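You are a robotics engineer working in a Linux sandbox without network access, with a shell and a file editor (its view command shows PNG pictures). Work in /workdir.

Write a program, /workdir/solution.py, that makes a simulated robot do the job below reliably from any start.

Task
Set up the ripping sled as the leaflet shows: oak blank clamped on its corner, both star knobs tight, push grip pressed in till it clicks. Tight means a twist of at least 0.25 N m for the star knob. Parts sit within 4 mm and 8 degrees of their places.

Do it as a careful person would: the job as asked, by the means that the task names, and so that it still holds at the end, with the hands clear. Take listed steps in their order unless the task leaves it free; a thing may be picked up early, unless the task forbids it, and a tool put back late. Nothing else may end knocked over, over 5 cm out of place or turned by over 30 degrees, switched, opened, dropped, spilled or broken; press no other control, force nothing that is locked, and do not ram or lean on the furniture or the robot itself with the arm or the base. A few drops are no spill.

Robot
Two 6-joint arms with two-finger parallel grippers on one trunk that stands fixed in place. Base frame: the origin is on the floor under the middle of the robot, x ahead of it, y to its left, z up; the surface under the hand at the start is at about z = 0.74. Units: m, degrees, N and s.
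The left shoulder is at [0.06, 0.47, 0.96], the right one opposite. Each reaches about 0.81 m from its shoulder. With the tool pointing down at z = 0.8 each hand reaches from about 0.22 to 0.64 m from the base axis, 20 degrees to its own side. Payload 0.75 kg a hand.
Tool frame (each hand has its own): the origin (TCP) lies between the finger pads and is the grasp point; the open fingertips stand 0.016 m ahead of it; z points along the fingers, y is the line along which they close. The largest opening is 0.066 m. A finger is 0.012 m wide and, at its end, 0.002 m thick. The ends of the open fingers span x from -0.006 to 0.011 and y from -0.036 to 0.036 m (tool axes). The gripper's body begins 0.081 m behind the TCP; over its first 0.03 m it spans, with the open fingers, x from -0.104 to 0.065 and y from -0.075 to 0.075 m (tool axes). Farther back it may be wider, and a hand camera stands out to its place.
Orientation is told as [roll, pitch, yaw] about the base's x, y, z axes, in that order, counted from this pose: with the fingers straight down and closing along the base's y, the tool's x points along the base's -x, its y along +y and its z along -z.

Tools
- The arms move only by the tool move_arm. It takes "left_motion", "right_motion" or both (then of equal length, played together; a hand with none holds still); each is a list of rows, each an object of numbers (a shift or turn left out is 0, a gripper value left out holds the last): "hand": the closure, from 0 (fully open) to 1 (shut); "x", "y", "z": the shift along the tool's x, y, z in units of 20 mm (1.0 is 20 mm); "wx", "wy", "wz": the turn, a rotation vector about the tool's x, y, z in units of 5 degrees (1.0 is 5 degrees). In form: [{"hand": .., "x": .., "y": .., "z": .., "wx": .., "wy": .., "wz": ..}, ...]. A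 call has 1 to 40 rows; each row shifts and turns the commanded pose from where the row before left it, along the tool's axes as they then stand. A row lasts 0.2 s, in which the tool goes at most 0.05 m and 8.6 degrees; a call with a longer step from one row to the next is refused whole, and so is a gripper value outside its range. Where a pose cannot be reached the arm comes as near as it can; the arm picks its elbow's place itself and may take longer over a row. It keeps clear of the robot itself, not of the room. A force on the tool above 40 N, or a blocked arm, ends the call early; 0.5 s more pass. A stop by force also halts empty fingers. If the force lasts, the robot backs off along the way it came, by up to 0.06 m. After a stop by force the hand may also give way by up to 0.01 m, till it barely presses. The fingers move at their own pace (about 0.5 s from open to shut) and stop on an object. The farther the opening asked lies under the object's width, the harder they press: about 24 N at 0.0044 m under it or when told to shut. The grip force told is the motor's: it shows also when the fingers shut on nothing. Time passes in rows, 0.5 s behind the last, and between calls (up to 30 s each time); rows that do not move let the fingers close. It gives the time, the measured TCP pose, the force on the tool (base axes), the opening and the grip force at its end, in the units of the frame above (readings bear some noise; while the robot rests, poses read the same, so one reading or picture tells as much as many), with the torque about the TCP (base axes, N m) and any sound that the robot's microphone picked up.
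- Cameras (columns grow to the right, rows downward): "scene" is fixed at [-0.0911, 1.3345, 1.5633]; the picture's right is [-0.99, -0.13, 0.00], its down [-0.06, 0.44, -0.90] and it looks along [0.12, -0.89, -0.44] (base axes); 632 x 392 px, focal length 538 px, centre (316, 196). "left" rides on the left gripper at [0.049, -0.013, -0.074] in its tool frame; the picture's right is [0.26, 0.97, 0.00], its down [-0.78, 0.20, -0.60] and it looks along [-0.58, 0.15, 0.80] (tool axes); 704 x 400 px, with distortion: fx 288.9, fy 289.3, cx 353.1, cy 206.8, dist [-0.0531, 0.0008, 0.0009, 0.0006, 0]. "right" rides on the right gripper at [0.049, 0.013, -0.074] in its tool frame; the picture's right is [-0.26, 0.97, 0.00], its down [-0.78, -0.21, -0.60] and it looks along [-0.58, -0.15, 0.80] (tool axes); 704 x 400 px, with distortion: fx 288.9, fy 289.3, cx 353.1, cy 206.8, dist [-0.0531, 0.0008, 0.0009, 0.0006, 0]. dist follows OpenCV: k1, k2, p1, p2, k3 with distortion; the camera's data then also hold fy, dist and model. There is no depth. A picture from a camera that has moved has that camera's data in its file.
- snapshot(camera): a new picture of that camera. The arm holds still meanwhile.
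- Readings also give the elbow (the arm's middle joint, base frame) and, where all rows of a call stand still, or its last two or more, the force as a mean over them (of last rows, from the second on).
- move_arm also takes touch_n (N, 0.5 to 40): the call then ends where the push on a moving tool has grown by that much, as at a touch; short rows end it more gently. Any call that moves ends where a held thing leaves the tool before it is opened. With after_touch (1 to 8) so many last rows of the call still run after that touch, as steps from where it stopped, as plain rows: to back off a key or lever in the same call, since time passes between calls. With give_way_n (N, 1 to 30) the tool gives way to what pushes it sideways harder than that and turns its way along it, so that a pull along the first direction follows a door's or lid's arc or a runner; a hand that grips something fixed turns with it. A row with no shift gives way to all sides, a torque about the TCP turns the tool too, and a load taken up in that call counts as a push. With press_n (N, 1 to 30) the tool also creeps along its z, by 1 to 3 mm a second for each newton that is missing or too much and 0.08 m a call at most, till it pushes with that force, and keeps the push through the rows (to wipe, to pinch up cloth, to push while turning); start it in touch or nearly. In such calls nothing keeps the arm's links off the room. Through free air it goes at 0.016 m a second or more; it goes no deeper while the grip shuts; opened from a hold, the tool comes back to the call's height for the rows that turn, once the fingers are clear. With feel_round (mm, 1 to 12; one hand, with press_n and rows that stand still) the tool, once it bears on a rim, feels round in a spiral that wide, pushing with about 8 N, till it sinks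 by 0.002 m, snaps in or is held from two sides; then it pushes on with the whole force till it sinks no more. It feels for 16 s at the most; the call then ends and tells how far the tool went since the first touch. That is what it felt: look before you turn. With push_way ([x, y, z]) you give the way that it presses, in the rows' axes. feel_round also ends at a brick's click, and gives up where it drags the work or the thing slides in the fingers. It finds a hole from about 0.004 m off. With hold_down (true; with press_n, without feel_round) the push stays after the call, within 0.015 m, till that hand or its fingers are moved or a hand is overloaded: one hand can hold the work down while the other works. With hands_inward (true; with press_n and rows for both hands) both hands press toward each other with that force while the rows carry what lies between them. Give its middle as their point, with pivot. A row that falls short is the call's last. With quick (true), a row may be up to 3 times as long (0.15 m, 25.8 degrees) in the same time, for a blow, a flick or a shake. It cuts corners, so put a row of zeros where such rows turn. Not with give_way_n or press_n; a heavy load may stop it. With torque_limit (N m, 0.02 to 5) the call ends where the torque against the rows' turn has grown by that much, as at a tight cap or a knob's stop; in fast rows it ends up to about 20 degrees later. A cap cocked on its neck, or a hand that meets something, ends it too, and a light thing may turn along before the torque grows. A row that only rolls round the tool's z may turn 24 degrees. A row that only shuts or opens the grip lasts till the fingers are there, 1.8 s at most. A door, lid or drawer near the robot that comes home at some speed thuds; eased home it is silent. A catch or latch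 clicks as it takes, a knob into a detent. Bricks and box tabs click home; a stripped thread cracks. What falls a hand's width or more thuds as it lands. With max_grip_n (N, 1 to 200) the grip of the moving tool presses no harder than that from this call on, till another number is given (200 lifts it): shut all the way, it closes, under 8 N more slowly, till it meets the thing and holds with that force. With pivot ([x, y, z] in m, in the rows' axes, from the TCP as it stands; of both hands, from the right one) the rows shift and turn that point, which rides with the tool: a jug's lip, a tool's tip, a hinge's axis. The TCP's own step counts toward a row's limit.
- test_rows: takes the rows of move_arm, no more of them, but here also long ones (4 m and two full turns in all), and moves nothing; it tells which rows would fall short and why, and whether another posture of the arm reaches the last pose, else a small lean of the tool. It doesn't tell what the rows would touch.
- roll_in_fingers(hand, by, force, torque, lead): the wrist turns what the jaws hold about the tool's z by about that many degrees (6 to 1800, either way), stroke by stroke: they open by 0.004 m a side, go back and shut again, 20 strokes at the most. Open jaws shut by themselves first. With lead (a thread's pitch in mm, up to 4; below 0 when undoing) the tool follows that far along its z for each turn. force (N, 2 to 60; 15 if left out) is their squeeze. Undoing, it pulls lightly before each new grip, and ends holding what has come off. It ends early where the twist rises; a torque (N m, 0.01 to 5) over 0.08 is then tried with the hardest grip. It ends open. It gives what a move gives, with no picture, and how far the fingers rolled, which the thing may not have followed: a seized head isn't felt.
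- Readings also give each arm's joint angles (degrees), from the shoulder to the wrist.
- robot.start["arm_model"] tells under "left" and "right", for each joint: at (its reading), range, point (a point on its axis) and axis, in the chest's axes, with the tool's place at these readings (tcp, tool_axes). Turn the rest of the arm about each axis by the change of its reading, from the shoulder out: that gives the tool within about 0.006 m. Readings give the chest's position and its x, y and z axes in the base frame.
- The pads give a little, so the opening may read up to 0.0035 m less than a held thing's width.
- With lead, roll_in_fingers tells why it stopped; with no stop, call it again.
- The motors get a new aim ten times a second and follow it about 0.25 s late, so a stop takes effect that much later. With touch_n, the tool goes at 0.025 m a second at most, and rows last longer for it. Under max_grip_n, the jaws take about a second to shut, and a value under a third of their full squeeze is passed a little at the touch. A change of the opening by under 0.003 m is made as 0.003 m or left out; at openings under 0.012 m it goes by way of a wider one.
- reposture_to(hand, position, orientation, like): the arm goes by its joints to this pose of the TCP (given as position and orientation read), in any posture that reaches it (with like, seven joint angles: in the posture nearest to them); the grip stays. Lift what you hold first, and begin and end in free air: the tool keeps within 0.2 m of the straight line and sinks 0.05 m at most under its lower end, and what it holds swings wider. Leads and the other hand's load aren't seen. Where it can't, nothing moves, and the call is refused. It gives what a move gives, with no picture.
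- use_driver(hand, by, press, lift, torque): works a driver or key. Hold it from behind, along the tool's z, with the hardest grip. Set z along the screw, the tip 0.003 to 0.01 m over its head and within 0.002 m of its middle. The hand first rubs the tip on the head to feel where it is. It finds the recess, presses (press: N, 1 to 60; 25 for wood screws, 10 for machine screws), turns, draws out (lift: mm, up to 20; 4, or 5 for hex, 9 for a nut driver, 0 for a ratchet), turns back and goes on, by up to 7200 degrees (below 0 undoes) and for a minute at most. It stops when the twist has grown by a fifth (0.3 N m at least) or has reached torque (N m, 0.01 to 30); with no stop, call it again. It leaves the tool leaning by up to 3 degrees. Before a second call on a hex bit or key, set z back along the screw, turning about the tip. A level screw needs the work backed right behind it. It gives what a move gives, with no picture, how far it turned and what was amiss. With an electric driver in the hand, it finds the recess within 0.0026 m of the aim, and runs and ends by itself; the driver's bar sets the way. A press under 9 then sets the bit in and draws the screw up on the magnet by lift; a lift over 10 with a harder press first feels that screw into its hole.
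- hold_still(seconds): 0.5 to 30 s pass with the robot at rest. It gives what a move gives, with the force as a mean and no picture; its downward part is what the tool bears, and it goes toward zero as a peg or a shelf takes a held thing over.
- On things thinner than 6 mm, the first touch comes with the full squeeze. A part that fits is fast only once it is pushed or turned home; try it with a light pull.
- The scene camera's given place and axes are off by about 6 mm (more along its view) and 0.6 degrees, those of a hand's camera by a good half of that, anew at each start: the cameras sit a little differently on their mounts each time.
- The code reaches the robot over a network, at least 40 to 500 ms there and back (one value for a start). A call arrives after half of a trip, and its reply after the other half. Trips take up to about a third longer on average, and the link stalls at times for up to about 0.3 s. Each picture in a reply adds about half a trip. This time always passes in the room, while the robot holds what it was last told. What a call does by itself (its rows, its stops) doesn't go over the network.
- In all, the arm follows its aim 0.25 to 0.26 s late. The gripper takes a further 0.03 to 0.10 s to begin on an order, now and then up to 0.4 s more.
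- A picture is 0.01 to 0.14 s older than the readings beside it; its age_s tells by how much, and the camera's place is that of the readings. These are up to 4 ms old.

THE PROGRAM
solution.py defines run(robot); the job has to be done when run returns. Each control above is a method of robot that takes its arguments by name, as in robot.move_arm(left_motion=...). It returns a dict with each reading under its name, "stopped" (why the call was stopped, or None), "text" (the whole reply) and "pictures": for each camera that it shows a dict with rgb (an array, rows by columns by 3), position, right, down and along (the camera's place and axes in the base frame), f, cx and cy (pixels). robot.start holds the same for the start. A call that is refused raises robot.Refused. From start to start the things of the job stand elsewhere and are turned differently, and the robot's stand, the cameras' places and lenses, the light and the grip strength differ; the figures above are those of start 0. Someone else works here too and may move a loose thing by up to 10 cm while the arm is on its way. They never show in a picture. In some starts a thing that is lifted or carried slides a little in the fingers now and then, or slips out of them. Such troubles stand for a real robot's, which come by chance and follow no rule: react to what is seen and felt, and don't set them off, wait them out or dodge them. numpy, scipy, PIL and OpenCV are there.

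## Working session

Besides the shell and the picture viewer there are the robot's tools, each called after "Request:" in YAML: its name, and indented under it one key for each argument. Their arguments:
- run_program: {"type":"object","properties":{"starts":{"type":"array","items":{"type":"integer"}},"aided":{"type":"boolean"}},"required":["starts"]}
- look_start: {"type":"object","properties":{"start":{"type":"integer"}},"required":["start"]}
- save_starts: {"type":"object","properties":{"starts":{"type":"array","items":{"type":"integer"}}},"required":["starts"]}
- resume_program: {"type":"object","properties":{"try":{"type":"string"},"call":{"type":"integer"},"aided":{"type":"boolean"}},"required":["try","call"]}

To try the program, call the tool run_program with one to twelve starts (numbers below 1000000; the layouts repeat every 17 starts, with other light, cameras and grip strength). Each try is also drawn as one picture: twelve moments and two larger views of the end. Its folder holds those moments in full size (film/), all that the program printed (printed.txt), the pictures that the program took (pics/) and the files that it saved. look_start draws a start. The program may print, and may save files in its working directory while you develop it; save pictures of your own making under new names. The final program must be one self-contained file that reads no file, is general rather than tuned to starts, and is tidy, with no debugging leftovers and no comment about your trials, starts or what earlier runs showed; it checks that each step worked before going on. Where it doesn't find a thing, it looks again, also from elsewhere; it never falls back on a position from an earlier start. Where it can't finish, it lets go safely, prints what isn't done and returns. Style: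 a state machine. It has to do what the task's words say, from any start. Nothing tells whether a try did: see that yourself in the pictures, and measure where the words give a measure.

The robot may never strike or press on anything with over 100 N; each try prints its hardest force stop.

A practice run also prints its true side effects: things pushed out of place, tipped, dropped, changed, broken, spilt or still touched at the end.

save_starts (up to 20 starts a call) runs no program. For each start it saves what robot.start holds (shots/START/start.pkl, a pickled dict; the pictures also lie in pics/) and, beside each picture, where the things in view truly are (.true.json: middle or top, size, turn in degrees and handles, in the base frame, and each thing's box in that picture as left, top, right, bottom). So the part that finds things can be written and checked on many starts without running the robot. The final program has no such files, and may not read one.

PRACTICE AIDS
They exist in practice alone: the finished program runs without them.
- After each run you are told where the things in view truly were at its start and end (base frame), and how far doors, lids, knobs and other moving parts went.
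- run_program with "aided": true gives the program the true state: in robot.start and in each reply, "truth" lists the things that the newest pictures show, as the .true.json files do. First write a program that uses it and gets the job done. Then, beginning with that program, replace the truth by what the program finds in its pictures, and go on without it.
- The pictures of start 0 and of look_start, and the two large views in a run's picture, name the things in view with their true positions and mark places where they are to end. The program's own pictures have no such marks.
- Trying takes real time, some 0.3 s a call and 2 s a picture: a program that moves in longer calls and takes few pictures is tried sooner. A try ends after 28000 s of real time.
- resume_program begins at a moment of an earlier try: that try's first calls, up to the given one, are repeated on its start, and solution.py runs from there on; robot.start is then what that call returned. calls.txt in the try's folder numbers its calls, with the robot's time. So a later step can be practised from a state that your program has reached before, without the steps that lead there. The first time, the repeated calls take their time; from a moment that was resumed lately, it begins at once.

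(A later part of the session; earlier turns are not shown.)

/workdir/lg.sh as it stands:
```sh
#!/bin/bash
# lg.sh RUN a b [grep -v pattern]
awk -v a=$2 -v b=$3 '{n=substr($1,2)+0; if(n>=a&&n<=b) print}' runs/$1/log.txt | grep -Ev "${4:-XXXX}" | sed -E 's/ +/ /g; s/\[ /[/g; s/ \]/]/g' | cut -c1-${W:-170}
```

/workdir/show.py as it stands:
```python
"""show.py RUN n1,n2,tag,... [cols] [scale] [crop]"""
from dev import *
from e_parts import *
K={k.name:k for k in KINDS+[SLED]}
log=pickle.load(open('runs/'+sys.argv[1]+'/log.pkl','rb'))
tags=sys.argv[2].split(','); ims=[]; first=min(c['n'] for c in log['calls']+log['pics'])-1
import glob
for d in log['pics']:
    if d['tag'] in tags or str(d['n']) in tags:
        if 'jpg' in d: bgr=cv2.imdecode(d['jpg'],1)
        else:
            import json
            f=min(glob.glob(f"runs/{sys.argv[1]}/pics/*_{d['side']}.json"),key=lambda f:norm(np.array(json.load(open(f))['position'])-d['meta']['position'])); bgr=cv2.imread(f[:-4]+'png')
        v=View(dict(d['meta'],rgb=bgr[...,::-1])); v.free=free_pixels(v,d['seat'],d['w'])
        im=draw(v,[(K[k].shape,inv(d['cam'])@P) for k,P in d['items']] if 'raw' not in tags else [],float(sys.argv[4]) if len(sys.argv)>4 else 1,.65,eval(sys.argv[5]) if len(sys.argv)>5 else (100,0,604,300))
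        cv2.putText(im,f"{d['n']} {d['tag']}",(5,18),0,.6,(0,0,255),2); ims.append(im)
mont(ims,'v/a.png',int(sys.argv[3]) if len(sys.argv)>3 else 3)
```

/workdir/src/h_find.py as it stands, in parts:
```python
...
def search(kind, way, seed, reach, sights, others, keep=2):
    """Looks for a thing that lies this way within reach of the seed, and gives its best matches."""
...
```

View /workdir/v/a.png

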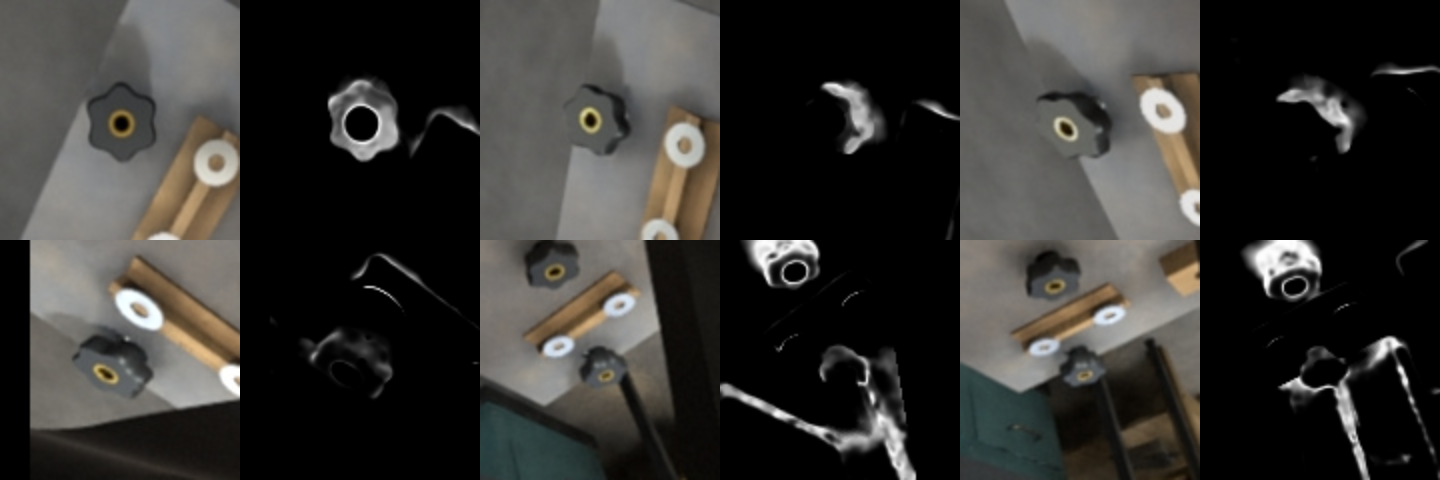

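```bash
cd /workdir && for s in 127 131 132 133 135; do echo == $s; grep -E "PLAN|rescue|TROUBLE" runs/022_start$s/log.txt | sed -E 's/ +/ /g; s/\[ /[/g' | grep -E "bar|rescue|~" | cut -c1-140; done
```

```text
== 127
[205] PLAN end stop [572.8 369.2 766.6] left tilt 6 ~ 6 pad [0. 0. 25.7] cost 2.64 to [375. -25. 740.6]
[349] PLAN heel post [663.3 -211.7 778.9] right tilt 24 ~ 24 pad [0. 0. 28.] cost 8.17 to [375. -25. 740.6]
[454] PLAN clamp bar [548.1 274. 748.5] left tilt 6 > 6 pad [0. 0. 8.5] cost 1.05 to [505.6 100.2 811.6]
[488] PLAN clamp bar [652.3 129.9 749.3] left tilt 43 > 43 pad [-21.6 -0.4 12. ] cost 16.94 to [506.8 -39.8 811.7]
[491] PLAN clamp bar [651.8 130. 748.1] left tilt 31 ~ 31 pad [17.4 -0.4 12. ] cost 20.55 to [350. -79. 740.6]
[494] TROUBLE the clamp bar isn't where it was
[503] PLAN clamp bar [652.5 129.9 749.1] left tilt 37 > 37 pad [-21.6 -0.4 12. ] cost 17.26 to [506.8 -39.8 811.7]
[517] PLAN clamp bar [512.3 -39.8 858.9] left tilt 36 > 41 pad [-34.8 -0.5 12.8] cost 1.93 to [506.4 -39.9 811.7]
[1013] PLAN star knob [333.6 -311.4 751.7] right tilt 0 ~ 0 pad [0. 0. 18.] cost 2.08 to [350. 0. 740.6]
== 131
[189] PLAN push grip [616.6 -216.3 754.6] right tilt 8 ~ 7 pad [0. 0. 21.] cost 6.77 to [438.1 -150. 749.7]
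[378] PLAN clamp bar [553.2 370.9 747.9] left tilt 0 > 0 pad [0. 0. 8.5] cost 0.64 to [447.5 144.3 810.6]
[412] PLAN clamp bar [570.8 99.7 747.4] left tilt 30 > 30 pad [0. -0. 8.5] cost 6.85 to [445.9 4.1 810.6]
[418] TROUBLE the clamp bar isn't where it was
[428] PLAN clamp bar [593. 43.4 747.1] left tilt 42 > 42 pad [-22. 0. 12.] cost 9.71 to [445.9 4.1 810.6]
[441] PLAN clamp bar [448.8 6.8 898.4] left tilt 42 > 42 pad [-29.6 0.4 14. ] cost 1.76 to [445.8 3.8 810.6]
== 132
[60] rescue clamp bar 13.62 14.51
[60] PLAN clamp bar [639.6 -80.5 748.2] right tilt 36 ~ 36 pad [-22. -0. 12.] cost 14.51 to [429. -275. 740.]
[72] PLAN clamp bar [436.1 -273.7 806. ] right tilt 37 ~ 34 pad [-28.3 -0.2 14.3] cost 8.11 to [350. 54. 740.]
[115] PLAN vee block [367. 224.2 755.6] left tilt 0 ~ 0 pad [0. 0. 17.] cost 9.81 to [400. 125. 740.]
[264] PLAN push grip [651.3 -235.8 756.2] right tilt 15 ~ 1 pad [0. 0. 29.] cost 6.55 to [436.8 -284.9 750.1]
[496] PLAN heel post [732.9 -243.3 750.7] right tilt 36 ~ 36 pad [0. 0. 28.] cost 18.93 to [342.6 131.3 751. ]
[611] PLAN clamp bar [351.1 52.9 747.9] right tilt 6 > 6 pad [0. 0. 8.5] cost 1.01 to [493. -153.7 811. ]
[640] PLAN clamp bar [510.5 228.2 748.5] left tilt 30 > 30 pad [0. 0. 8.5] cost 3.85 to [482.4 -14.3 811. ]
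== 133
[105] PLAN vee block [354.7 393.9 757. ] left tilt 36 ~ 54 pad [-0. 0. 17.] cost 13.09 to [300. 125. 739.1]
[134] PLAN vee block [351.3 199.6 754. ] left tilt 36 ~ 36 pad [0. 0. 17.] cost 10.27 to [350. -175. 739.1]
[412] PLAN clamp bar [623.8 87.6 748.2] left tilt 36 ~ 36 pad [-0. 0. 8.5] cost 11.66 to [548. 303.5 739.1]
[434] PLAN clamp bar [552.1 299.1 747.1] left tilt 0 > 0 pad [0. 0. 8.5] cost 0.80 to [498. 95.3 810.2]
[437] PLAN clamp bar [553.4 297.7 741.7] left tilt 2 > 6 pad [-22.2 -0.1 12. ] cost 3.66 to [498. 95.3 810.2]
[475] PLAN clamp bar [491.8 97.1 893.2] left tilt 6 > 4 pad [-21. -0.1 11.7] cost 0.03 to [497.2 97. 810.2]
[492] PLAN clamp bar [711.6 315.4 747. ] left tilt 36 ~ 36 pad [0. -0. 8.5] cost 15.13 to [350. -121. 739.1]
[511] PLAN clamp bar [351.5 -126.1 747.1] right tilt 12 > 12 pad [0. 0. 8.5] cost 1.94 to [497.6 -43.3 810.1]
[860] PLAN star knob [661.3 -276.8 750.6] right tilt 18 ~ 18 pad [0. 0. 18.] cost 3.00 to [325. -75. 739.1]
== 135
[92] PLAN vee block [637.6 80.5 753.7] left tilt 36 ~ 36 pad [0. 0. 17.] cost 8.09 to [300. -75. 738.4]
[185] PLAN end stop [572.9 261.8 765.1] left tilt 6 ~ 6 pad [0. 0. 25.7] cost 3.23 to [300. -75. 738.4]
[242] PLAN push grip [597.7 -294.6 752.9] right tilt 15 ~ 1 pad [0. -0. 61.] cost 11.99 to [361.8 -209.9 748.5]
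[341] PLAN heel post [438.1 -180.4 776. ] right tilt 0 ~ 0 pad [0. 0. 28.] cost 7.43 to [300. -50. 738.4]
[453] PLAN clamp bar [484. 317. 746.7] left tilt 6 > 6 pad [0. 0. 8.5] cost 0.78 to [500.8 96.6 809.5]
[483] PLAN clamp bar [406. 461.6 746.1] left tilt 0 ~ 0 pad [0. 0. 8.5] cost 6.22 to [326. 103.9 738.4]
[489] TROUBLE the clamp bar isn't where it was
[498] PLAN clamp bar [414.3 543.5 746.4] left tilt 0 ~ 0 pad [0. 0. 8.5] cost 6.08 to [326. 103.9 738.4]
[522] PLAN clamp bar [325.5 97.4 746.4] right tilt 18 > 18 pad [0. 0. 8.5] cost 2.33 to [502.4 -43.6 809.4]
```

```bash
cd /workdir && W=150 ./lg.sh 022_start132 138 156 "lower|sled " ; echo; W=150 ./lg.sh 022_start132 290 304 "lower|sled "; echo;  W=150 ./lg.sh 022_start132 368 492 "XXX"
```

```text
[140] askew 0.50 0.51 [0.2 -0. -0. -0. -0.5 -0.]
[140] locate vee block 0.50 447 [0. -0. -0.1 0. -0.1 -0.]
[145] settled [-0.4 -0.2 0.3 0.1 0.1 -0.] 4
[146] grip 0.00 of 36.00 tool moved [-0.4 -0.2 0.3 0.1 -0. -0.1]
[149] TROUBLE the fingers missed the vee block
[149] RECOVER t 287
[151] CHOOSE t 289
[151] PLAN vee block [400.4 126.3 754.8] right tilt 24 > 24 pad [-15. 0. 19.] cost 4.07 to [462. -142.2 753.]
[151] FETCH t 289
[154] askew 0.12 0.10 [6.1 -4.5 -1.3 2. 9.3 1.4]
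[154] locate vee block 0.12 186 [-0.2 -13.6 -0. -0. 0. -0.6]
[154] TROUBLE the vee block isn't where it was
[154] RECOVER t 296
[156] CHOOSE t 299
[156] SEEK t 299

[292] askew 0.76 0.77 [1.8 -1.5 0.3 0.3 -1.5 0.1]
[292] locate push grip 0.76 189 [0.2 -0.9 0.1 0.8 -0.2 -0.1]
[295] askew 0.71 0.71 [0.5 0.1 -0.1 -0.2 -0.4 -0.]
[295] locate push grip 0.71 376 [0.3 0.1 -0.1 -0.1 -0. 0.]
[297] settled [-0.5 0.7 -0.2 0.2 0.1 0.2] 1
[298] grip 25.10 of 18.80 tool moved [0.3 0.8 0.5 -0.3 0.2 0.1]
[301] TROUBLE the fingers missed the push grip
[301] RECOVER t 530
[303] CHOOSE t 531
[303] PLAN push grip [401.2 -273.5 754.5] right tilt 35 > 48 pad [-0. 0. 61.] cost 4.80 to [531.7 -72.5 748.2]
[303] FETCH t 531

[369] CHECK t 633
[372] sled 0.80 377 [0.1 0. -0.1 0. 0. 0.]
[372] SEATED? heel post 0.69 217 [0.4 0.5 0. 0. -0.1 0.] free 0.69 [0.5 0.5 0.2 -0. -0.2 0.]
[372] TICK t 636
[372] DONE heel post
[372] CHOOSE t 636
[372] PLAN heel post [677.3 -381.8 778.9] right tilt 24 > 24 pad [0. 0. 28.] cost 1.69 to [537.4 -2.7 748.]
[372] FETCH t 636
[375] locate heel post 0.69 214 [-0.2 -0.8 -0. -0.1 -0. 0.]
[378] locate heel post 0.70 419 [-0.1 0.1 -0.2 0. 0. -0.]
[382] settled [0.8 0.3 1.2 0.1 -0.2 0.1] 3
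[383] grip 20.30 of 22.00 tool moved [0.3 0.6 -0.9 -0.5 -0.1 0.1]
[384] CARRY t 653
[386] behold heel post 0.60 122 [0.3 -0.2 -0.2 0.4 0.1 0.2] [0.6, 0.6, 0.49, 0.49]
[386] sled 0.84 253 [0.4 -0.1 -0. -0.1 0. 0.1]
[386] INSERT t 657
[388] behold heel post 0.52 131 [0.5 -1.2 0.6 1.4 1.3 0.6] [0.52, 0.52, 0.5, 0.49]
[388] sled 0.80 185 [-0.3 -0.2 0.4 -0.1 -0. -0.1]
[397] settled [1. -0. 1.4 -1.2 0.8 -0.2] 8
[398] entered [-2.1 -0. -1.9]
[400] lower [-1.6 -0.3 11.] [-1. 0.6 0.3] [0.1 1.7 -0.1 0.5 1.2 -0.]
[401] felt: None
[402] felt [-3.2 -2.2 10.4]
[404] lower [-0.3 0.2 10.] [-0.6 0.5 0.4] [-0. 1.3 0.9 0.5 0.2 -0.]
[405] behold heel post 0.33 155 [1. -1.2 -0.7 1. 1.8 0.2] [0.33, 0.53, 0.3, 0.5]
[405] sled 0.74 165 [-1.8 -2. -0. -0.1 -0.1 0.3]
[405] NOT IN [-1.1 0.4 10.4] [-0.6 0.4 0.1]
[407] CARRY t 698
[409] behold heel post 0.39 156 [0.5 -1.6 0.5 0.7 1.2 0.] [0.39, 0.51, 0.29, 0.46]
[409] sled 0.80 257 [0.3 -0.6 -0.1 -0. -0. -0.1]
[409] INSERT t 699
[411] behold heel post 0.32 156 [0.6 -1.2 0.2 1. 1.8 0.2] [0.32, 0.5, 0.47, 0.45]
[411] sled 0.75 192 [-0.2 0.1 0.4 -0.1 -0.1 0.1]
[419] settled [0.3 -0. -0.4 -0. -0.1 -0.3] 8
[420] entered [-0.9 0.9 -2.9]
[422] lower [0.6 1.8 9.6] [-0.2 0.4 0.8] [0. 1.6 0.1 0.6 1. -0.1]
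[423] felt: None
[424] felt [-1. -0.5 10.]
[426] lower [0.8 1.3 9.3] [-0.8 0.7 -0.3] [0.1 1.4 0.4 0.5 0.9 -0.1]
[427] behold heel post 0.22 152 [0.6 -0.6 0.9 -0.6 1.9 -0.3] [0.22, 0.55, 0.55, 0.55]
[427] sled 0.72 164 [-0.1 -0.2 -0. -0.1 -0.1 0.]
[427] NOT IN [0.4 1. 9.7] [-0.8 0.7 -0.3]
[429] CARRY t 740
[431] behold heel post 0.26 153 [0.4 -0.8 1.5 -1.4 1.6 -0.7] [0.26, 0.54, 0.55, 0.55]
[431] sled 0.77 250 [0.3 -0.3 -0.2 -0. -0. -0.1]
[431] INSERT t 741
[433] behold heel post 0.25 150 [0.4 0.2 1. -2.8 1.5 -1.1] [0.25, 0.51, 0.52, 0.52]
[433] sled 0.72 175 [-0.2 0.1 0.1 -0.1 -0.1 0.]
[442] settled [1.8 -0.3 2.2 -0.1 -0.4 0.1] 8
[443] entered [-2.7 -2.4 -2.8]
[445] lower [-0.5 -0. 9.8] [0.3 -0.2 0.1] [0. 1.4 0.6 0.5 0.6 -0.1]
[446] felt: None
[447] felt [-1. 0.1 8.7]
[449] lower [1.5 1.8 8.1] [0.7 -0.4 0.2] [0. 1.4 0.6 0.5 0.4 -0.3]
[450] SLID heel post 0.63 193 [16. -0.9 8.7 0.6 5.9 0.4] [0.14, 0.63, 0.6, 0.4]
[450] sled 0.71 168 [-0.2 0.1 -0.2 -0.1 -0.1 0.1]
[450] NOT IN [16.3 7.1 6.5] [-1.5 5.1 0.3]
[452] CARRY t 783
[454] behold heel post 0.57 193 [0. 0. 0.1 -0. 0. 0.1] [0.57, 0.53, 0.57, 0.56]
[454] sled 0.78 238 [-4.5 -3.5 -0.2 -0. -0. 1.3]
[454] PLAN heel post [531.8 -5.5 827.2] right tilt 16 > 17 pad [17.7 6.9 32.9] cost 2.77 to [529. -7.7 748.]
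[454] CARRY t 784
[456] behold heel post 0.51 193 [0.1 0. -0.1 -0.1 0.1 0.] [0.51, 0.47, 0.56, 0.51]
[456] sled 0.76 285 [0.3 0.8 -0. 0. 0. 0.]
[456] INSERT t 786
[458] behold heel post 0.51 193 [-0.1 0. 0.1 -0.1 -0.1 0.1] [0.51, 0.43, 0.55, 0.51]
[458] sled 0.82 193 [-1. -0.7 -0.2 -0. -0. 0.2]
[460] behold heel post 0.44 195 [0.1 0. -0.4 -0.4 0.3 -0.] [0.44, 0.42, 0.56, 0.44]
[460] sled 0.81 190 [-1.9 -1.9 -0.2 -0. 0. 0.5]
[462] behold heel post 0.46 195 [0.1 0. -0.4 -0.1 -0. 0.] [0.46, 0.41, 0.56, 0.46]
[462] sled 0.81 190 [-1. -0.8 0.1 -0. -0. 0.2]
[471] settled [0.8 -0.5 3.1 0.4 -0.7 -0.1] 8
[472] entered [-1.4 0.2 -0.2]
[473] lower [0.1 0.7 10.8] [0.3 -0.6 -0.] [-0.2 0.3 0.9 -0.3 -0.7 0.3]
[474] lower [-0.5 0.3 4.] [0.2 -0.5 -0.1] [-0.2 0.9 -0.2 -0.2 0.3 -0.]
[476] lower [0.1 0.5 4.] [0. -0.4 -0.2] [0.1 1.4 0.7 0.4 0.4 -0.1]
[477] behold heel post 0.42 194 [-0.7 -0.2 -0.6 0.7 -1.3 -0.9] [0.42, 0.52, 0.39, 0.42]
[477] sled 0.84 161 [-3.2 -4.1 -0.1 -0.1 -0. 0.6]
[477] IN [3.7 2.8 4.2] [-0. -0.4 -0.8]
[480] CHECK t 815
[483] sled 0.77 395 [0.6 -0.1 0.2 -0. 0. -0.]
[483] SEATED? heel post 0.04 216 [0.5 0.3 -0. -0.1 0.1 -0.] free 0.17 [-4.3 -2.3 3.8 -0.1 -0.5 -0.8]
[487] SEATED? heel post 0.05 640 [-0.7 -0.7 0. 0.1 -0.4 0.] free 0.11 [-6.6 0.1 5.1 2.1 2.2 -0.7]
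[487] TROUBLE the heel post isn't where it was
[487] RECOVER t 829
[489] CHOOSE t 831
[489] SEEK t 831
```

```bash
cd /workdir && ./py show.py 022_start132 386,388,405,409,427,450,454,477,483 3 1.3 "(180,0,524,250)"
```

```text
(no output)
```

View /workdir/v/a.png

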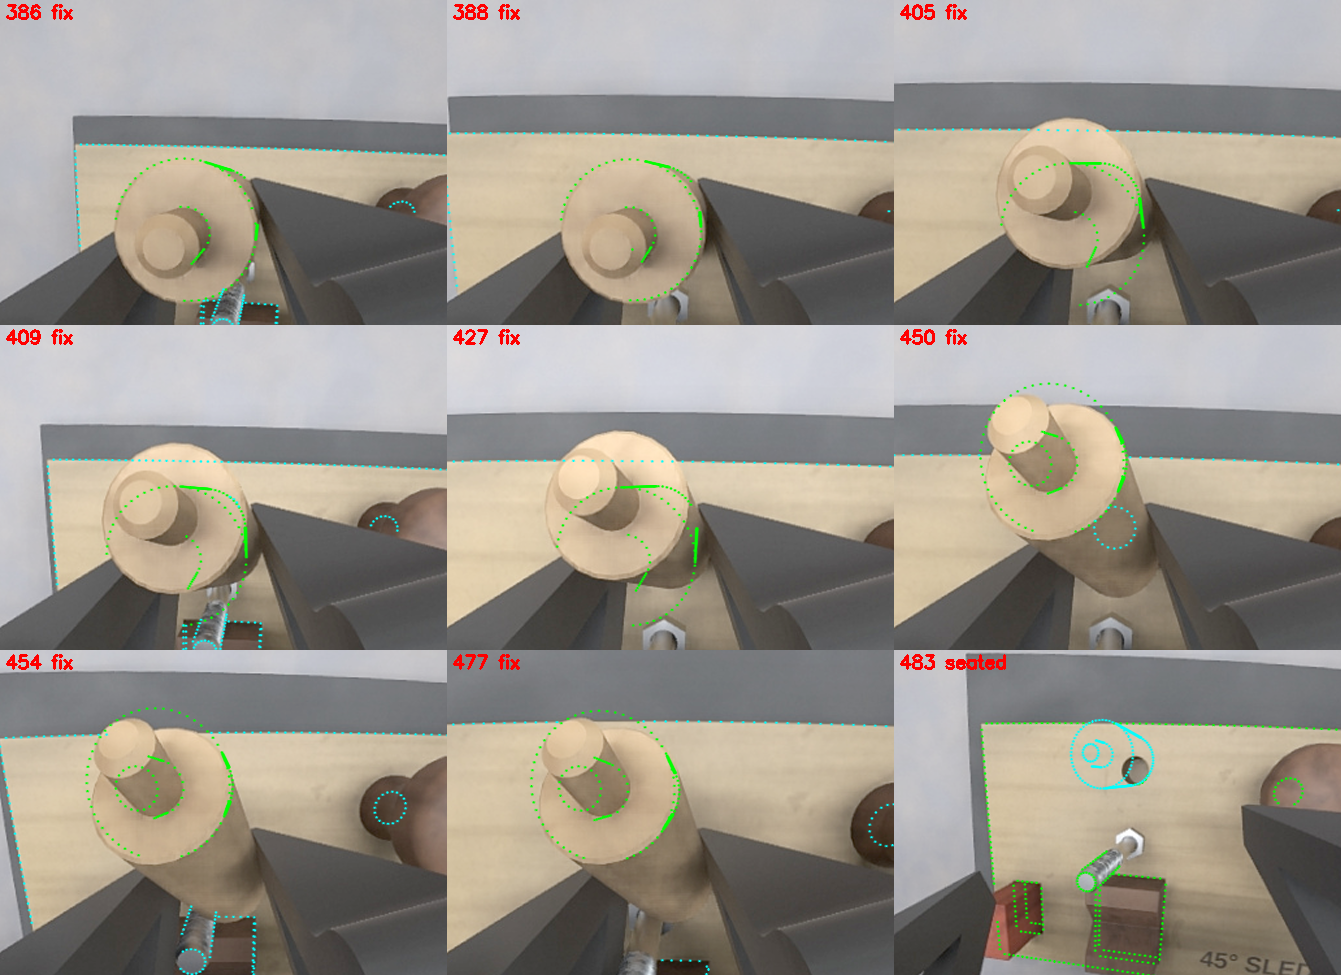

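```bash
cd /workdir && cat > t18.py <<'E'
import re,sys,glob
import numpy as np
rows={}
for f in sorted(sum([glob.glob(f'runs/{r}_start*/log.txt') for r in sys.argv[1:]],[])):
    kind=None; cur=None
    for l in open(f):
        l=re.sub(r' +',' ',l.strip()).replace('[ ','[').replace(' ]',']')
        m=re.search(r'PLAN (\D+) \[.* (left|right) tilt (\d+) . (\d+)',l)
        if m: kind=m.group(1); tilt=m.group(2)[0]+m.group(4)
        if '] INSERT' in l: cur=f"{f[5:-8].replace('_start',':')}@{l.split(']')[0][1:]} {tilt}"
        elif cur:
            if 'entered' in l: cur+=' e'+l.split('entered ')[1]
            if 'felt:' in l: cur+=' FELT-'+('sank' if 'sank' in l else l.split('felt:')[1][:40].strip())
            if 'NOT IN' in l: rows.setdefault(kind,[]).append(cur+' NOTIN'); cur=None
            elif ' IN ' in l: rows.setdefault(kind,[]).append(cur+' in '+l.split(' IN ')[1].split(']')[0]+']'); cur=None
for k,v in rows.items():
    print('==',k,len(v),'felt',sum('FELT' in x for x in v),'notin',sum('NOTIN' in x for x in v))
    for x in v:
        if 'NOTIN' in x or ('FELT' in x and k in('heel post','push grip')): print('  ',x)
E
./py t18.py 020 021 022; cat src/d_hand.py; grep -n "def outlines" -A32 src/b_shape.py
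```

```text
== vee block 28 felt 5 notin 1
   020:7@148 r0 FELT-sank NOTIN
== end stop 27 felt 5 notin 0
== push grip 14 felt 3 notin 1
   020:7@317 r54 FELT-None NOTIN
   021:106@244 r48 e[0.4 1.4 1.1] FELT-sank in [0.7 -0.3 1.8]
   022:127@271 r48 e[0.4 0.5 0.6] FELT-sank in [3.7 0.7 5.9]
== heel post 30 felt 3 notin 3
   022:132@386 r24 e[-2.1 -0. -1.9] FELT-None NOTIN
   022:132@409 r24 e[-0.9 0.9 -2.9] FELT-None NOTIN
   022:132@431 r24 e[-2.7 -2.4 -2.8] FELT-None NOTIN
== blank 28 felt 6 notin 1
   020:9@386 r45 FELT-None NOTIN
== clamp bar 24 felt 4 notin 1
   022:133@452 l6 e[1. -1. -0.9] FELT-sank NOTIN
== washer 25 felt 0 notin 4
   021:106@515 r12 e[0.5 2. -0.1] NOTIN
   021:106@559 r42 e[-1.3 2.2 0.7] NOTIN
   022:127@593 r42 e[0.6 -0. 0.] NOTIN
   022:131@529 r42 e[0.6 0. 0.1] NOTIN
from c_view import *


# ---------------------------------------------------------------- the gripper

OPEN = 0.0661
TIP = 0.016
TIP_X = 0.0036
PAD = np.array([TIP_X, 0, TIP - 4 * MM])
# A finger's corners in millimetres: x, distance out from its pad, z.
FINGER_EDGES = [((-1.3, -0.3, 16.0), (8.4, -0.3, 16.0)), ((-1.3, -0.3, 16.0), (-22.9, 6.0, -43.3)),
                ((8.4, 2.3, 16.0), (17.3, 21.4, -28.3)), ((2.4, 1.8, -1.7), (-12.8, 6.0, -43.3)),
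                ((2.4, 1.8, -1.7), (9.5, 5.5, -38.3))]
FINGER_BLADE = [(-1.3, -0.3, 16), (8.4, -0.3, 16), (8.4, 2.3, 16), (-1.3, 2.3, 16), (19, 5, -34), (18.5, 24, -34),
                (-30, 8, -62), (-20, 30, -62), (16, 8, -62), (16, 34, -62)]
FINGER_ROOT = [(x, y, z) for y in (6, 28) for x, z in ((19, -34), (27, -42), (28, -51), (22, -58), (14, -70), (-10, -70))]


def on_fingers(corners, width):
    """The corners on both fingers at this opening, in the tool's frame."""
    points = np.array(corners, float) * MM + [0, width / 2, 0]
    return points, points * [1, -1, 1]


def finger_shape(width):
    shape = Shape(1.5 * MM)
    for edge in FINGER_EDGES:
        for a, b in on_fingers(edge, width):
            shape.line(a, b)
    return shape


def free_pixels(view, mount, width):
    """Marks the pixels that the fingers don't cover."""
    free = np.ones(view.free.shape, np.uint8)
    share = np.linspace(0, 1, 9)[:, None, None, None]
    for corners in (FINGER_BLADE, FINGER_ROOT):
        for points in on_fingers(corners, width):
            seen = apply(inv(mount), (points[:, None] * share + points[None] * (1 - share)).reshape(-1, 3))
            seen = seen[np.hypot(seen[:, 0], seen[:, 1]) < 2 * seen[:, 2]]
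            if len(seen):
                cv2.fillConvexPoly(free, cv2.convexHull(np.rint(view.pixels(seen)).astype(np.int32)), 0)
    return cv2.erode(free, np.ones((5, 5), np.uint8))


def find_mount(views, width, told):
    """Where the camera truly sits in the tool's frame, from the fingers' edges in its pictures."""
    shape = finger_shape(width)
    across, along = np.arange(-10, 10.1, 2) * MM, np.arange(-24, 24.1, 3) * MM
    motions = np.array([shift(*told[:3, :3] @ (x, y, z)) for x in across for y in across for z in along])
    scores = sum(scan(view, shape, inv(told), motions, 9, 100) for view in views)
    sights = [(view, told, []) for view in views]
    best = max((fit(sights, shape, np.eye(4), spread(8, 8, 8, 0.5, 0.5, 0.5), (5, 3, 2, 1.2, 0.8, 0.8), motion)
                for motion in peaks(scores, motions, 5, 3 * MM)), key=lambda match: match.score)
    return inv(best.pose) @ told, best.score
117:    def outlines(self, eye):
118-        """The points and tangents of all creases and contours that face the eye."""
119-        r, z, nr, nz, x, y = self.turned.T
120-        reach = np.hypot(eye[0] - x, eye[1] - y)
121-        cosine = (nr * r - nz * (eye[2] - z)) / (nr * reach + 1e-12)
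122-        ok = np.abs(cosine) < 0.98
123-        r, z, nr, nz, x, y = np.tile(self.turned[ok], (2, 1)).T
124-        half = np.arccos(cosine[ok])
125-        angle = np.arctan2(eye[1] - y, eye[0] - x) + np.r_[half, -half]
126-        c, s = np.cos(angle), np.sin(angle)
127-        contour = np.c_[x + r * c, y + r * s, z]
128-        points = np.vstack([self.points, contour])
129-        tangents = np.vstack([self.tangents, unit(np.cross(np.c_[nr * c, nr * s, nz], contour - eye))])
130-        seen = ~self.hides(points, eye)
131-        return points[seen], tangents[seen]
```

```bash
cd /workdir && sed -n 1,116p src/b_shape.py; grep -n "def draw" -A22 dev.py
```

```text
from a_geom import *


# ---------------------------------------------------------------- shapes

def prism_planes(outline, z0, z1):
    """Half-spaces n.p <= d of an upright prism over a convex, anticlockwise outline."""
    a = np.asarray(outline, float)
    along = unit(np.roll(a, -1, 0) - a)
    n = np.c_[along[:, 1], -along[:, 0]]
    sides = np.c_[n, np.zeros(len(a)), (n * a).sum(1)]
    return np.vstack([sides, [0, 0, 1, z1], [0, 0, -1, -z0]])


def moved_planes(planes, pose):
    normals = planes[:, :3] @ pose[:3, :3].T
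    return np.c_[normals, planes[:, 3] + normals @ pose[:3, 3]]


def rectangle(size_x, size_y, x=0.0, y=0.0):
    return np.array([[-1, -1], [1, -1], [1, 1], [-1, 1]]) * [size_x / 2, size_y / 2] + [x, y]


def polygon(radius, x=0.0, y=0.0, sides=12, turn=0.0):
    a = np.arange(sides) * 2 * math.pi / sides + turn
    return np.c_[x + radius * np.cos(a), y + radius * np.sin(a)]


def entry_exit(planes, starts, end):
    """The span of each segment from starts to end that lies within a convex solid."""
    room = planes[:, 3] - starts @ planes[:, :3].T
    rate = room - (planes[:, 3] - planes[:, :3] @ end)
    rate[np.abs(rate) < 1e-12] = 1e-12
    t = room / rate
    return (np.maximum(np.where(rate < 0, t, -1).max(1), 0), np.minimum(np.where(rate > 0, t, 2).min(1), 1))


class Shape:
    """A rigid thing as its creases, its turned surfaces and its convex solids with their cavities."""

    def __init__(self, spacing=1.5 * MM):
        self.spacing = spacing
        self.points = np.zeros((0, 3))
        self.tangents = np.zeros((0, 3))
        self.turned = np.zeros((0, 6))
        self.solids = []

    def add(self, points, tangents):
        self.points = np.vstack([self.points, points])
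        self.tangents = np.vstack([self.tangents, np.broadcast_to(tangents, points.shape)])

    def line(self, a, b):
        a, b = np.array(a, float), np.array(b, float)
        count = max(1, round(norm(b - a) / self.spacing) - 1)
        self.add(a + np.outer(np.arange(1, count + 1) / (count + 1), b - a), unit(b - a))

    def loop(self, outline, z):
        for a, b in zip(outline, np.roll(outline, -1, 0)):
            self.line([*a, z], [*b, z])

    def circle(self, radius, z, x=0.0, y=0.0):
        count = max(20, round(2 * math.pi * radius / self.spacing))
        ring = polygon(1, sides=count)
        self.add(np.c_[ring * radius + [x, y], np.full(count, z)], np.c_[-ring[:, 1], ring[:, 0], np.zeros(count)])

    def cage(self, outline, z0, z1):
        self.loop(outline, z0)
        self.loop(outline, z1)
        for corner in outline:
            self.line([*corner, z0], [*corner, z1])

    def solid(self, planes, cavities=()):
        self.solids.append((planes, list(cavities)))

    def lathe(self, profile, x=0.0, y=0.0):
        """A turned surface; the profile lists (radius, height) going upward."""
        profile = np.asarray(profile, float)
        for a, b in zip(profile, profile[1:]):
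            count = max(1, round(norm(b - a) / self.spacing))
            at = a + np.outer((np.arange(count) + 0.5) / count, b - a)
            along = unit(b - a)
            self.turned = np.vstack([self.turned, np.c_[at, np.tile([along[1], -along[0], x, y], (count, 1))]])

    def rod(self, radius, z0, z1, x=0.0, y=0.0, cavities=()):
        self.circle(radius, z0, x, y)
        self.circle(radius, z1, x, y)
        self.lathe([(radius, z0), (radius, z1)], x, y)
        self.solid(prism_planes(polygon(radius, x, y), z0, z1), cavities)

    def join(self, other, pose, every):
        """Takes in another shape with one in so many of its points; a turned one has to stand upright."""
        self.add(apply(pose, other.points[::every]), other.tangents[::every] @ pose[:3, :3].T)
        self.turned = np.vstack([self.turned, other.turned[::every] + [0, pose[2, 3], 0, 0, *pose[:2, 3]]])
        for planes, cavities in other.solids:
            self.solid(moved_planes(planes, pose), [moved_planes(cavity, pose) for cavity in cavities])

    def cloud(self):
        """Points on all creases and turned surfaces."""
        r, z, _, _, x, y = self.turned[::2].T
        return np.vstack([self.points] + [np.c_[x + r * c, y + r * s, z] for c, s in polygon(1, sides=8)])

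    def hides(self, points, eye):
        """Which of the points the shape hides from the eye."""
        hidden = np.zeros(len(points), bool)
        least = 0.7 * MM / np.linalg.norm(points - eye, axis=1)
        for planes, cavities in self.solids:
            t0, t1 = entry_exit(planes, points, eye)
            hit = np.flatnonzero((t1 - t0 > least) & ~hidden)
            for cavity in cavities:
                if len(hit):
                    c0, c1 = entry_exit(cavity, points[hit], eye)
                    open_span = np.maximum(np.minimum(c1, t1[hit]) - np.maximum(c0, t0[hit]), 0)
                    hit = hit[t1[hit] - t0[hit] - open_span > least[hit]]
            hidden[hit] = True
        return hidden

11:def draw(view,items,scale=2,gam=0.7,crop=None,mask=False):
12-    im=(255*(view.rgb[...,::-1]/255.)**gam).astype(np.uint8)
13-    if mask: im[view.free==0]=im[view.free==0]//2+np.array([60,0,0],np.uint8)
14-    im=cv2.resize(im,None,fx=scale,fy=scale,interpolation=cv2.INTER_CUBIC)
15-    for k,(sh,T) in enumerate(items):
16-        P,_=sh.outlines(inv(T)[:3,3]); C=apply(T,P); uv=view.pixels(C); ok=view.shows(uv)&(C[:,2]>0.02)
17-        for j,(s2,T2) in enumerate(items):
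18-            if j!=k: Ti=inv(T2); ok[ok]&=~s2.hides(apply(Ti,C[ok]),Ti[:3,3])
19-        for u in uv[ok]: cv2.circle(im,tuple(np.rint(((u+.5)*scale-.5)*16).astype(int).tolist()),10,[(0,255,0),(255,255,0),(0,255,255),(255,0,255)][k%4],-1,cv2.LINE_AA,4)
20-    if crop is not None:
21-        x0,y0,x1,y1=crop; im=im[max(0,int(y0*scale)):int(y1*scale),max(0,int(x0*scale)):int(x1*scale)]
22-    return im
23-def ortho(view,cam,x0,x1,y0,y1,z,res):
24-    X,Y=np.meshgrid(np.arange(x1,x0,-res),np.arange(y1,y0,-res),indexing='ij'); C=apply(inv(cam),np.stack([X,Y,X*0+z],-1)); uv=view.pixels(C)
25-    ok=view.shows(uv)&(C[...,2]>.02)&(np.hypot(C[...,0],C[...,1])<1.8*C[...,2])
26-    return cv2.remap(view.rgb,uv.astype(np.float32),None,cv2.INTER_CUBIC)*ok[...,None],ok
27-def views_of(D):
28-    out=[]
29-    for d in D['views']:
30-        v=View(d['pic']); v.free=free_pixels(v,d['seat'],d['w']); out.append((v,d['cam']))
31-    return out
```

```bash
cd /workdir && W=150 ./lg.sh 022_start131 498 570 "sled |roamed" ; echo; W=150 ./lg.sh 022_start127 578 625 "sled |roamed"
```

```text
[499] askew 0.88 0.92 [-0.6 0.2 0.8 -1.2 -0.3 -0.]
[499] locate washer 0.88 104 [-0.4 -0.1 0.3 -0. -0. -0.]
[502] askew 0.79 0.80 [0.3 -0.5 -0.4 -0.8 -0.2 0.]
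[502] locate washer 0.79 208 [0.2 -0.4 -0.3 -0.1 -0. 0.]
[510] settled [22. -51.7 -1.8 -15.2 -28.5 0.1] 6
[511] grip 0.00 of 24.00 tool moved [28.2 23. -36.1 6.4 30.9 -6.9]
[514] TROUBLE the fingers missed the washer
[514] RECOVER t 786
[516] CHOOSE t 787
[516] PLAN washer [262.4 -214.6 753.3] right tilt 42 > 42 pad [-0. -0. 3.] cost 8.55 to [446.9 144.3 826.6]
[516] FETCH t 787
[520] askew 0.97 0.97 [0.3 0.4 0.1 -1. -0.9 -0.]
[520] locate washer 0.97 104 [0.3 0.4 0. -0. -0. -0.]
[523] askew 0.74 0.75 [-0. -0. 0.2 0.4 -0.8 -0.]
[523] locate washer 0.74 208 [-0.1 -0. 0.1 0. -0. -0.]
[525] settled [-0.5 -0.3 -0.8 0.1 -0.6 -0.] 1
[526] grip 21.30 of 24.00 tool moved [-0. 0.6 -1.7 -0.2 0.5 -0.2]
[527] CARRY t 808
[529] behold washer 0.88 74 [0. 0.3 -0.6 -0.1 0.4 -0.] [0.88, 0.75, 0.88, 0.74]
[529] INSERT t 816
[531] behold washer 0.87 74 [0.2 0.1 -0.3 0.1 -0.5 0.1] [0.87, 0.87, 0.75, 0.67]
[540] settled [-0. 0.1 -0.8 0.2 -0.3 0.2] 8
[541] entered [0.6 0. 0.1]
[543] lower [0.5 0.6 9.7] [0.7 -0.4 -0.1] [-0. 1.2 1.5 0.1 -0.1 0.2]
[544] behold washer 0.92 74 [0.1 0. -0.1 -0. -0. -0.] [0.92, 0.78, 0.92, 0.65]
[544] NOT IN [0.4 0.4 9.8] [0.7 -0.4 -0.]
[546] CARRY t 835
[548] behold washer 0.91 74 [0.1 0. -0.1 0. -0.5 0.] [0.91, 0.91, 0.74, 0.65]
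[548] INSERT t 836
[550] behold washer 0.95 74 [0.1 0. -0.1 0.1 -0.2 0.1] [0.95, 0.95, 0.8, 0.69]
[558] settled [-0.3 0.2 1.2 -0.8 0.2 0.2] 8
[559] entered [-0. -1. -2.6]
[561] lower [-0.4 0. 4.3] [-0.8 0.2 -0.2] [-0. 1.4 0.6 0.4 0.8 0.1]
[563] lower [-0.1 0.4 4.2] [-0.5 0.4 -0.4] [-0.1 1.3 1. 0.6 0.3 -0.2]
[564] behold washer 0.91 74 [0. -0. -0. 0.1 -0.6 0.1] [0.91, 0.91, 0.77, 0.8]
[564] IN [0.3 0.2 4.5] [-0.3 -0.2 -0.3]
[567] CHECK t 859
[570] SEATED? washer 0.95 94 [-0.3 -0.1 0.1 -0.1 0. 0.] free 0.95 [-0.2 -0. 0.5 -0.7 0.2 0.]
[570] TICK t 861
[570] DONE washer
[570] CHOOSE t 861
[570] PLAN star knob [274.3 -85.3 751.5] left tilt 6 > 6 pad [0. -0. 18.] cost 0.07 to [447.8 144.5 828.1]
[570] FETCH t 861

[579] CHECK t 1005
[582] SEATED? washer 0.97 94 [-0.3 0.7 -0. -0. 0. 0.] free 0.97 [-0.3 0.7 -0. -0.2 0.4 0.]
[582] TICK t 1008
[582] DONE washer
[582] CHOOSE t 1008
[582] PLAN washer [386.2 -256.5 755.1] right tilt 41 > 42 pad [-0. 0. 3.] cost 6.50 to [504.5 101.2 827.6]
[582] FETCH t 1008
[585] askew 0.70 0.72 [-0.4 -0.1 -1. 0.9 -0.7 0.]
[585] locate washer 0.70 104 [-0.6 0. -0.1 0. 0. -0.]
[588] askew 0.69 0.70 [-0.3 0.2 0.7 2.6 -0.9 0.]
[588] locate washer 0.69 208 [-0.3 0.1 0.4 0. -0. -0.]
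[589] settled [-0.7 0.6 1.1 0.1 0. 0.2] 0
[590] grip 21.50 of 24.00 tool moved [-1.2 0.3 0.8 -0.2 0.1 0.2]
[591] CARRY t 1027
[593] behold washer 0.88 78 [2.1 0.3 1.9 -0.9 -3.5 -0.8] [0.88, 0.78, 0.86, 0.82]
[593] INSERT t 1036
[595] behold washer 0.87 78 [-0. 0. -0. -0.2 0.1 -0.2] [0.87, 0.87, 0.87, 0.76]
[598] settled [0.2 -0.3 0.2 -0.6 0.5 -0.1] 3
[599] entered [0.6 -0. 0.]
[601] lower [1.3 0.1 10.2] [-0. 0.6 -0.5] [-0. 1.4 1.1 0.2 0.1 0.]
[602] behold washer 0.86 78 [-0.1 0. -0. -0.1 0.2 -0.1] [0.86, 0.86, 0.85, 0.76]
[602] NOT IN [1.1 0.9 11.1] [0.2 0.8 -0.5]
[604] CARRY t 1051
[606] behold washer 0.88 79 [0. -0. 0.1 -0.1 -0.3 -0.2] [0.88, 0.88, 0.88, 0.69]
[606] INSERT t 1052
[608] behold washer 0.85 79 [-0. 0. -0.1 -0. 0.4 -0.] [0.85, 0.85, 0.84, 0.75]
[613] settled [-0.1 -0.1 0.3 -0.7 0.4 -0.1] 5
[614] entered [-0.2 -0.1 -1.2]
[615] lower [-0.1 -0.4 5.4] [-0.2 0.1 0.1] [-0.1 0.7 0.3 -0.8 -0.6 1.]
[617] lower [0.6 -1. 5.2] [-0.6 0.5 -0.4] [-0. 1.6 0.5 0.6 0.6 -0.5]
[618] behold washer 0.94 68 [-0. 0. 0.1 0. 0.1 0.] [0.94, 0.94, 0.93, 0.81]
[618] IN [0.3 -1. 5.3] [-0.6 0.6 -0.4]
[621] CHECK t 1073
[624] SEATED? washer 0.95 95 [0.6 0.5 -0. -0. 0. 0.] free 0.95 [0.6 0.5 -0.2 -0.1 0.5 -0.]
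[624] TICK t 1076
[624] DONE washer
[624] CHOOSE t 1076
[624] PLAN star knob [381.3 -175. 753.] right tilt 18 > 18 pad [0. 0. 18.] cost 0.87 to [505.6 -38.5 829.2]
[624] FETCH t 1076
```

```bash
cd /workdir && ./py show.py 022_start131 505,508,529,531,544,548,550 4 1.3 "(220,20,480,250)"; W=150 ./lg.sh 022_start133 60 75 "sled |roamed";  W=150 ./lg.sh 022_start133 104 134 "sled |roamed"
```

```text
[60] found rack 0.76 [519.6 -260.4 748.3] lying 0
[60] found washer rail 0.57 [346.6 -260.5 744.9] lying 0
[60] found blank 0.74 [337.3 -26.6 754.1] lying 0
[60] found clamp bar 0.74 [711.6 315.4 747.] lying 0
[60] found clamp bar 0.62 [623.8 87.6 748.2] lying 0
[60] found vee block 0.68 [483.2 301.8 753.9] lying 0
[60] found vee block 0.66 [324.5 409.4 754.5] lying 0
[60] found end stop 0.70 [389.9 1.1 765.3] lying 0
[60] found end stop 0.70 [401.8 300.7 765.5] lying 0
[60] found heel post 0.70 [444.6 -186.8 777.1] lying 0
[60] found heel post 0.66 [281. 11.2 776.8] lying 0
[60] found push grip 0.61 [615.1 -161.8 754.2] lying 0
[60] found star knob 0.68 [555.1 -186.2 751.1] lying 0
[60] found star knob 0.66 [661.3 -276.8 750.6] lying 0
[60] found washer 0.76 [363.3 -262.1 753.4] lying 0
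[60] found washer 0.74 [318.9 -260.5 752.9] lying 0
[60] CHOOSE t 114
[60] PLAN vee block [324.5 409.4 754.5] left tilt 0 > 0 pad [0. 0. 15.] cost 0.64 to [456.2 94.6 752.2]
[60] FETCH t 114
[64] locate vee block 0.71 248 [-0.1 0.9 -0.5 0. -0. -0.4]
[67] askew 0.66 0.66 [-0.1 -0. -0. 0.6 -0. 0.2]
[67] locate vee block 0.66 496 [-0.1 -0.2 0. 0.1 -0. 0.1]
[68] settled [-0.4 0.3 -0.2 -0. 0.1 0.2] 0
[69] grip 35.10 of 36.00 tool moved [0.1 0.1 0.4 -0.1 -0.2 0.1]
[70] TROUBLE stopped in row 7 (left hand): the held thing left the tool; the commanded pose is now the measured one
[70] RECOVER t 162
[72] CHOOSE t 164
[72] SEEK t 164
[105] SEATED? vee block 0.55 222 [0.4 0.1 0.1 0.2 -0.4 0.3] free 0.56 [1. 0.5 0.5 1. -1.5 0.1]
[105] TICK t 220
[105] DONE vee block
[105] CHOOSE t 220
[105] PLAN vee block [354.7 393.9 757.] left tilt 36 ~ 54 pad [-0. 0. 17.] cost 13.09 to [300. 125. 739.1]
[105] FETCH t 220
[108] askew 0.63 0.71 [-0.1 -2.8 1.3 -0.6 0.2 0.8]
[108] locate vee block 0.71 182 [-0.1 -2.8 1.3 -0.6 0.2 0.8]
[111] askew 0.60 0.61 [0. 0.1 -0.9 -0.1 -0.2 0.5]
[111] locate vee block 0.60 438 [-0. 0.1 -0.9 -0. -0.1 0.1]
[113] settled [0.7 -0.6 0.8 -0.2 -0.2 -0.] 1
[114] grip 46.90 of 48.00 tool moved [-0. 0.4 0.9 -0.1 0.3 -0.1]
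[115] CARRY t 237
[117] behold vee block 0.60 209 [-1.1 -0.1 2. -0.6 -3.1 0.] [0.6, 0.6, 0.6, 0.5]
[117] SET_DOWN t 242
[121] settled [-0.5 0.5 -7.8 -0.1 0.8 -0.2] 2
[123] lower [-1.4 3.3 19.9] [-0.2 -0.5 0.5] [-0.1 2.2 -0.3 -0.8 -0.7 1.2]
[123] set down [3.4 1.3 19.9 -0.2 -0.5 0.5]
[123] TROUBLE the spot on the table isn't free
[123] RECOVER t 252
[125] CARRY t 255
[127] behold vee block 0.58 209 [-0. -0. 0.1 0.4 -0.4 -0.1] [0.58, 0.58, 0.53, 0.51]
[127] SET_DOWN t 258
[128] settled [0.2 -0. -0.5 -0.5 -0.2 -0.1] 0
[129] lower [0.6 -0.1 -0.1] [-0.4 -0. -0.] [-0.3 0.7 -0.4 -0. -0.3 -0.]
[131] lower [1.3 -0.4 -0.2] [-0.9 -0.1 -0.1] [-0. 0.9 0.6 0.8 -0.8 -0.]
[131] set down [-1.2 -0.9 -0.2 -0.9 -0.1 -0.1]
[134] CHOOSE t 270
[134] PLAN vee block [351.3 199.6 754.] left tilt 36 ~ 36 pad [0. 0. 17.] cost 10.27 to [350. -175. 739.1]
[134] FETCH t 270
```

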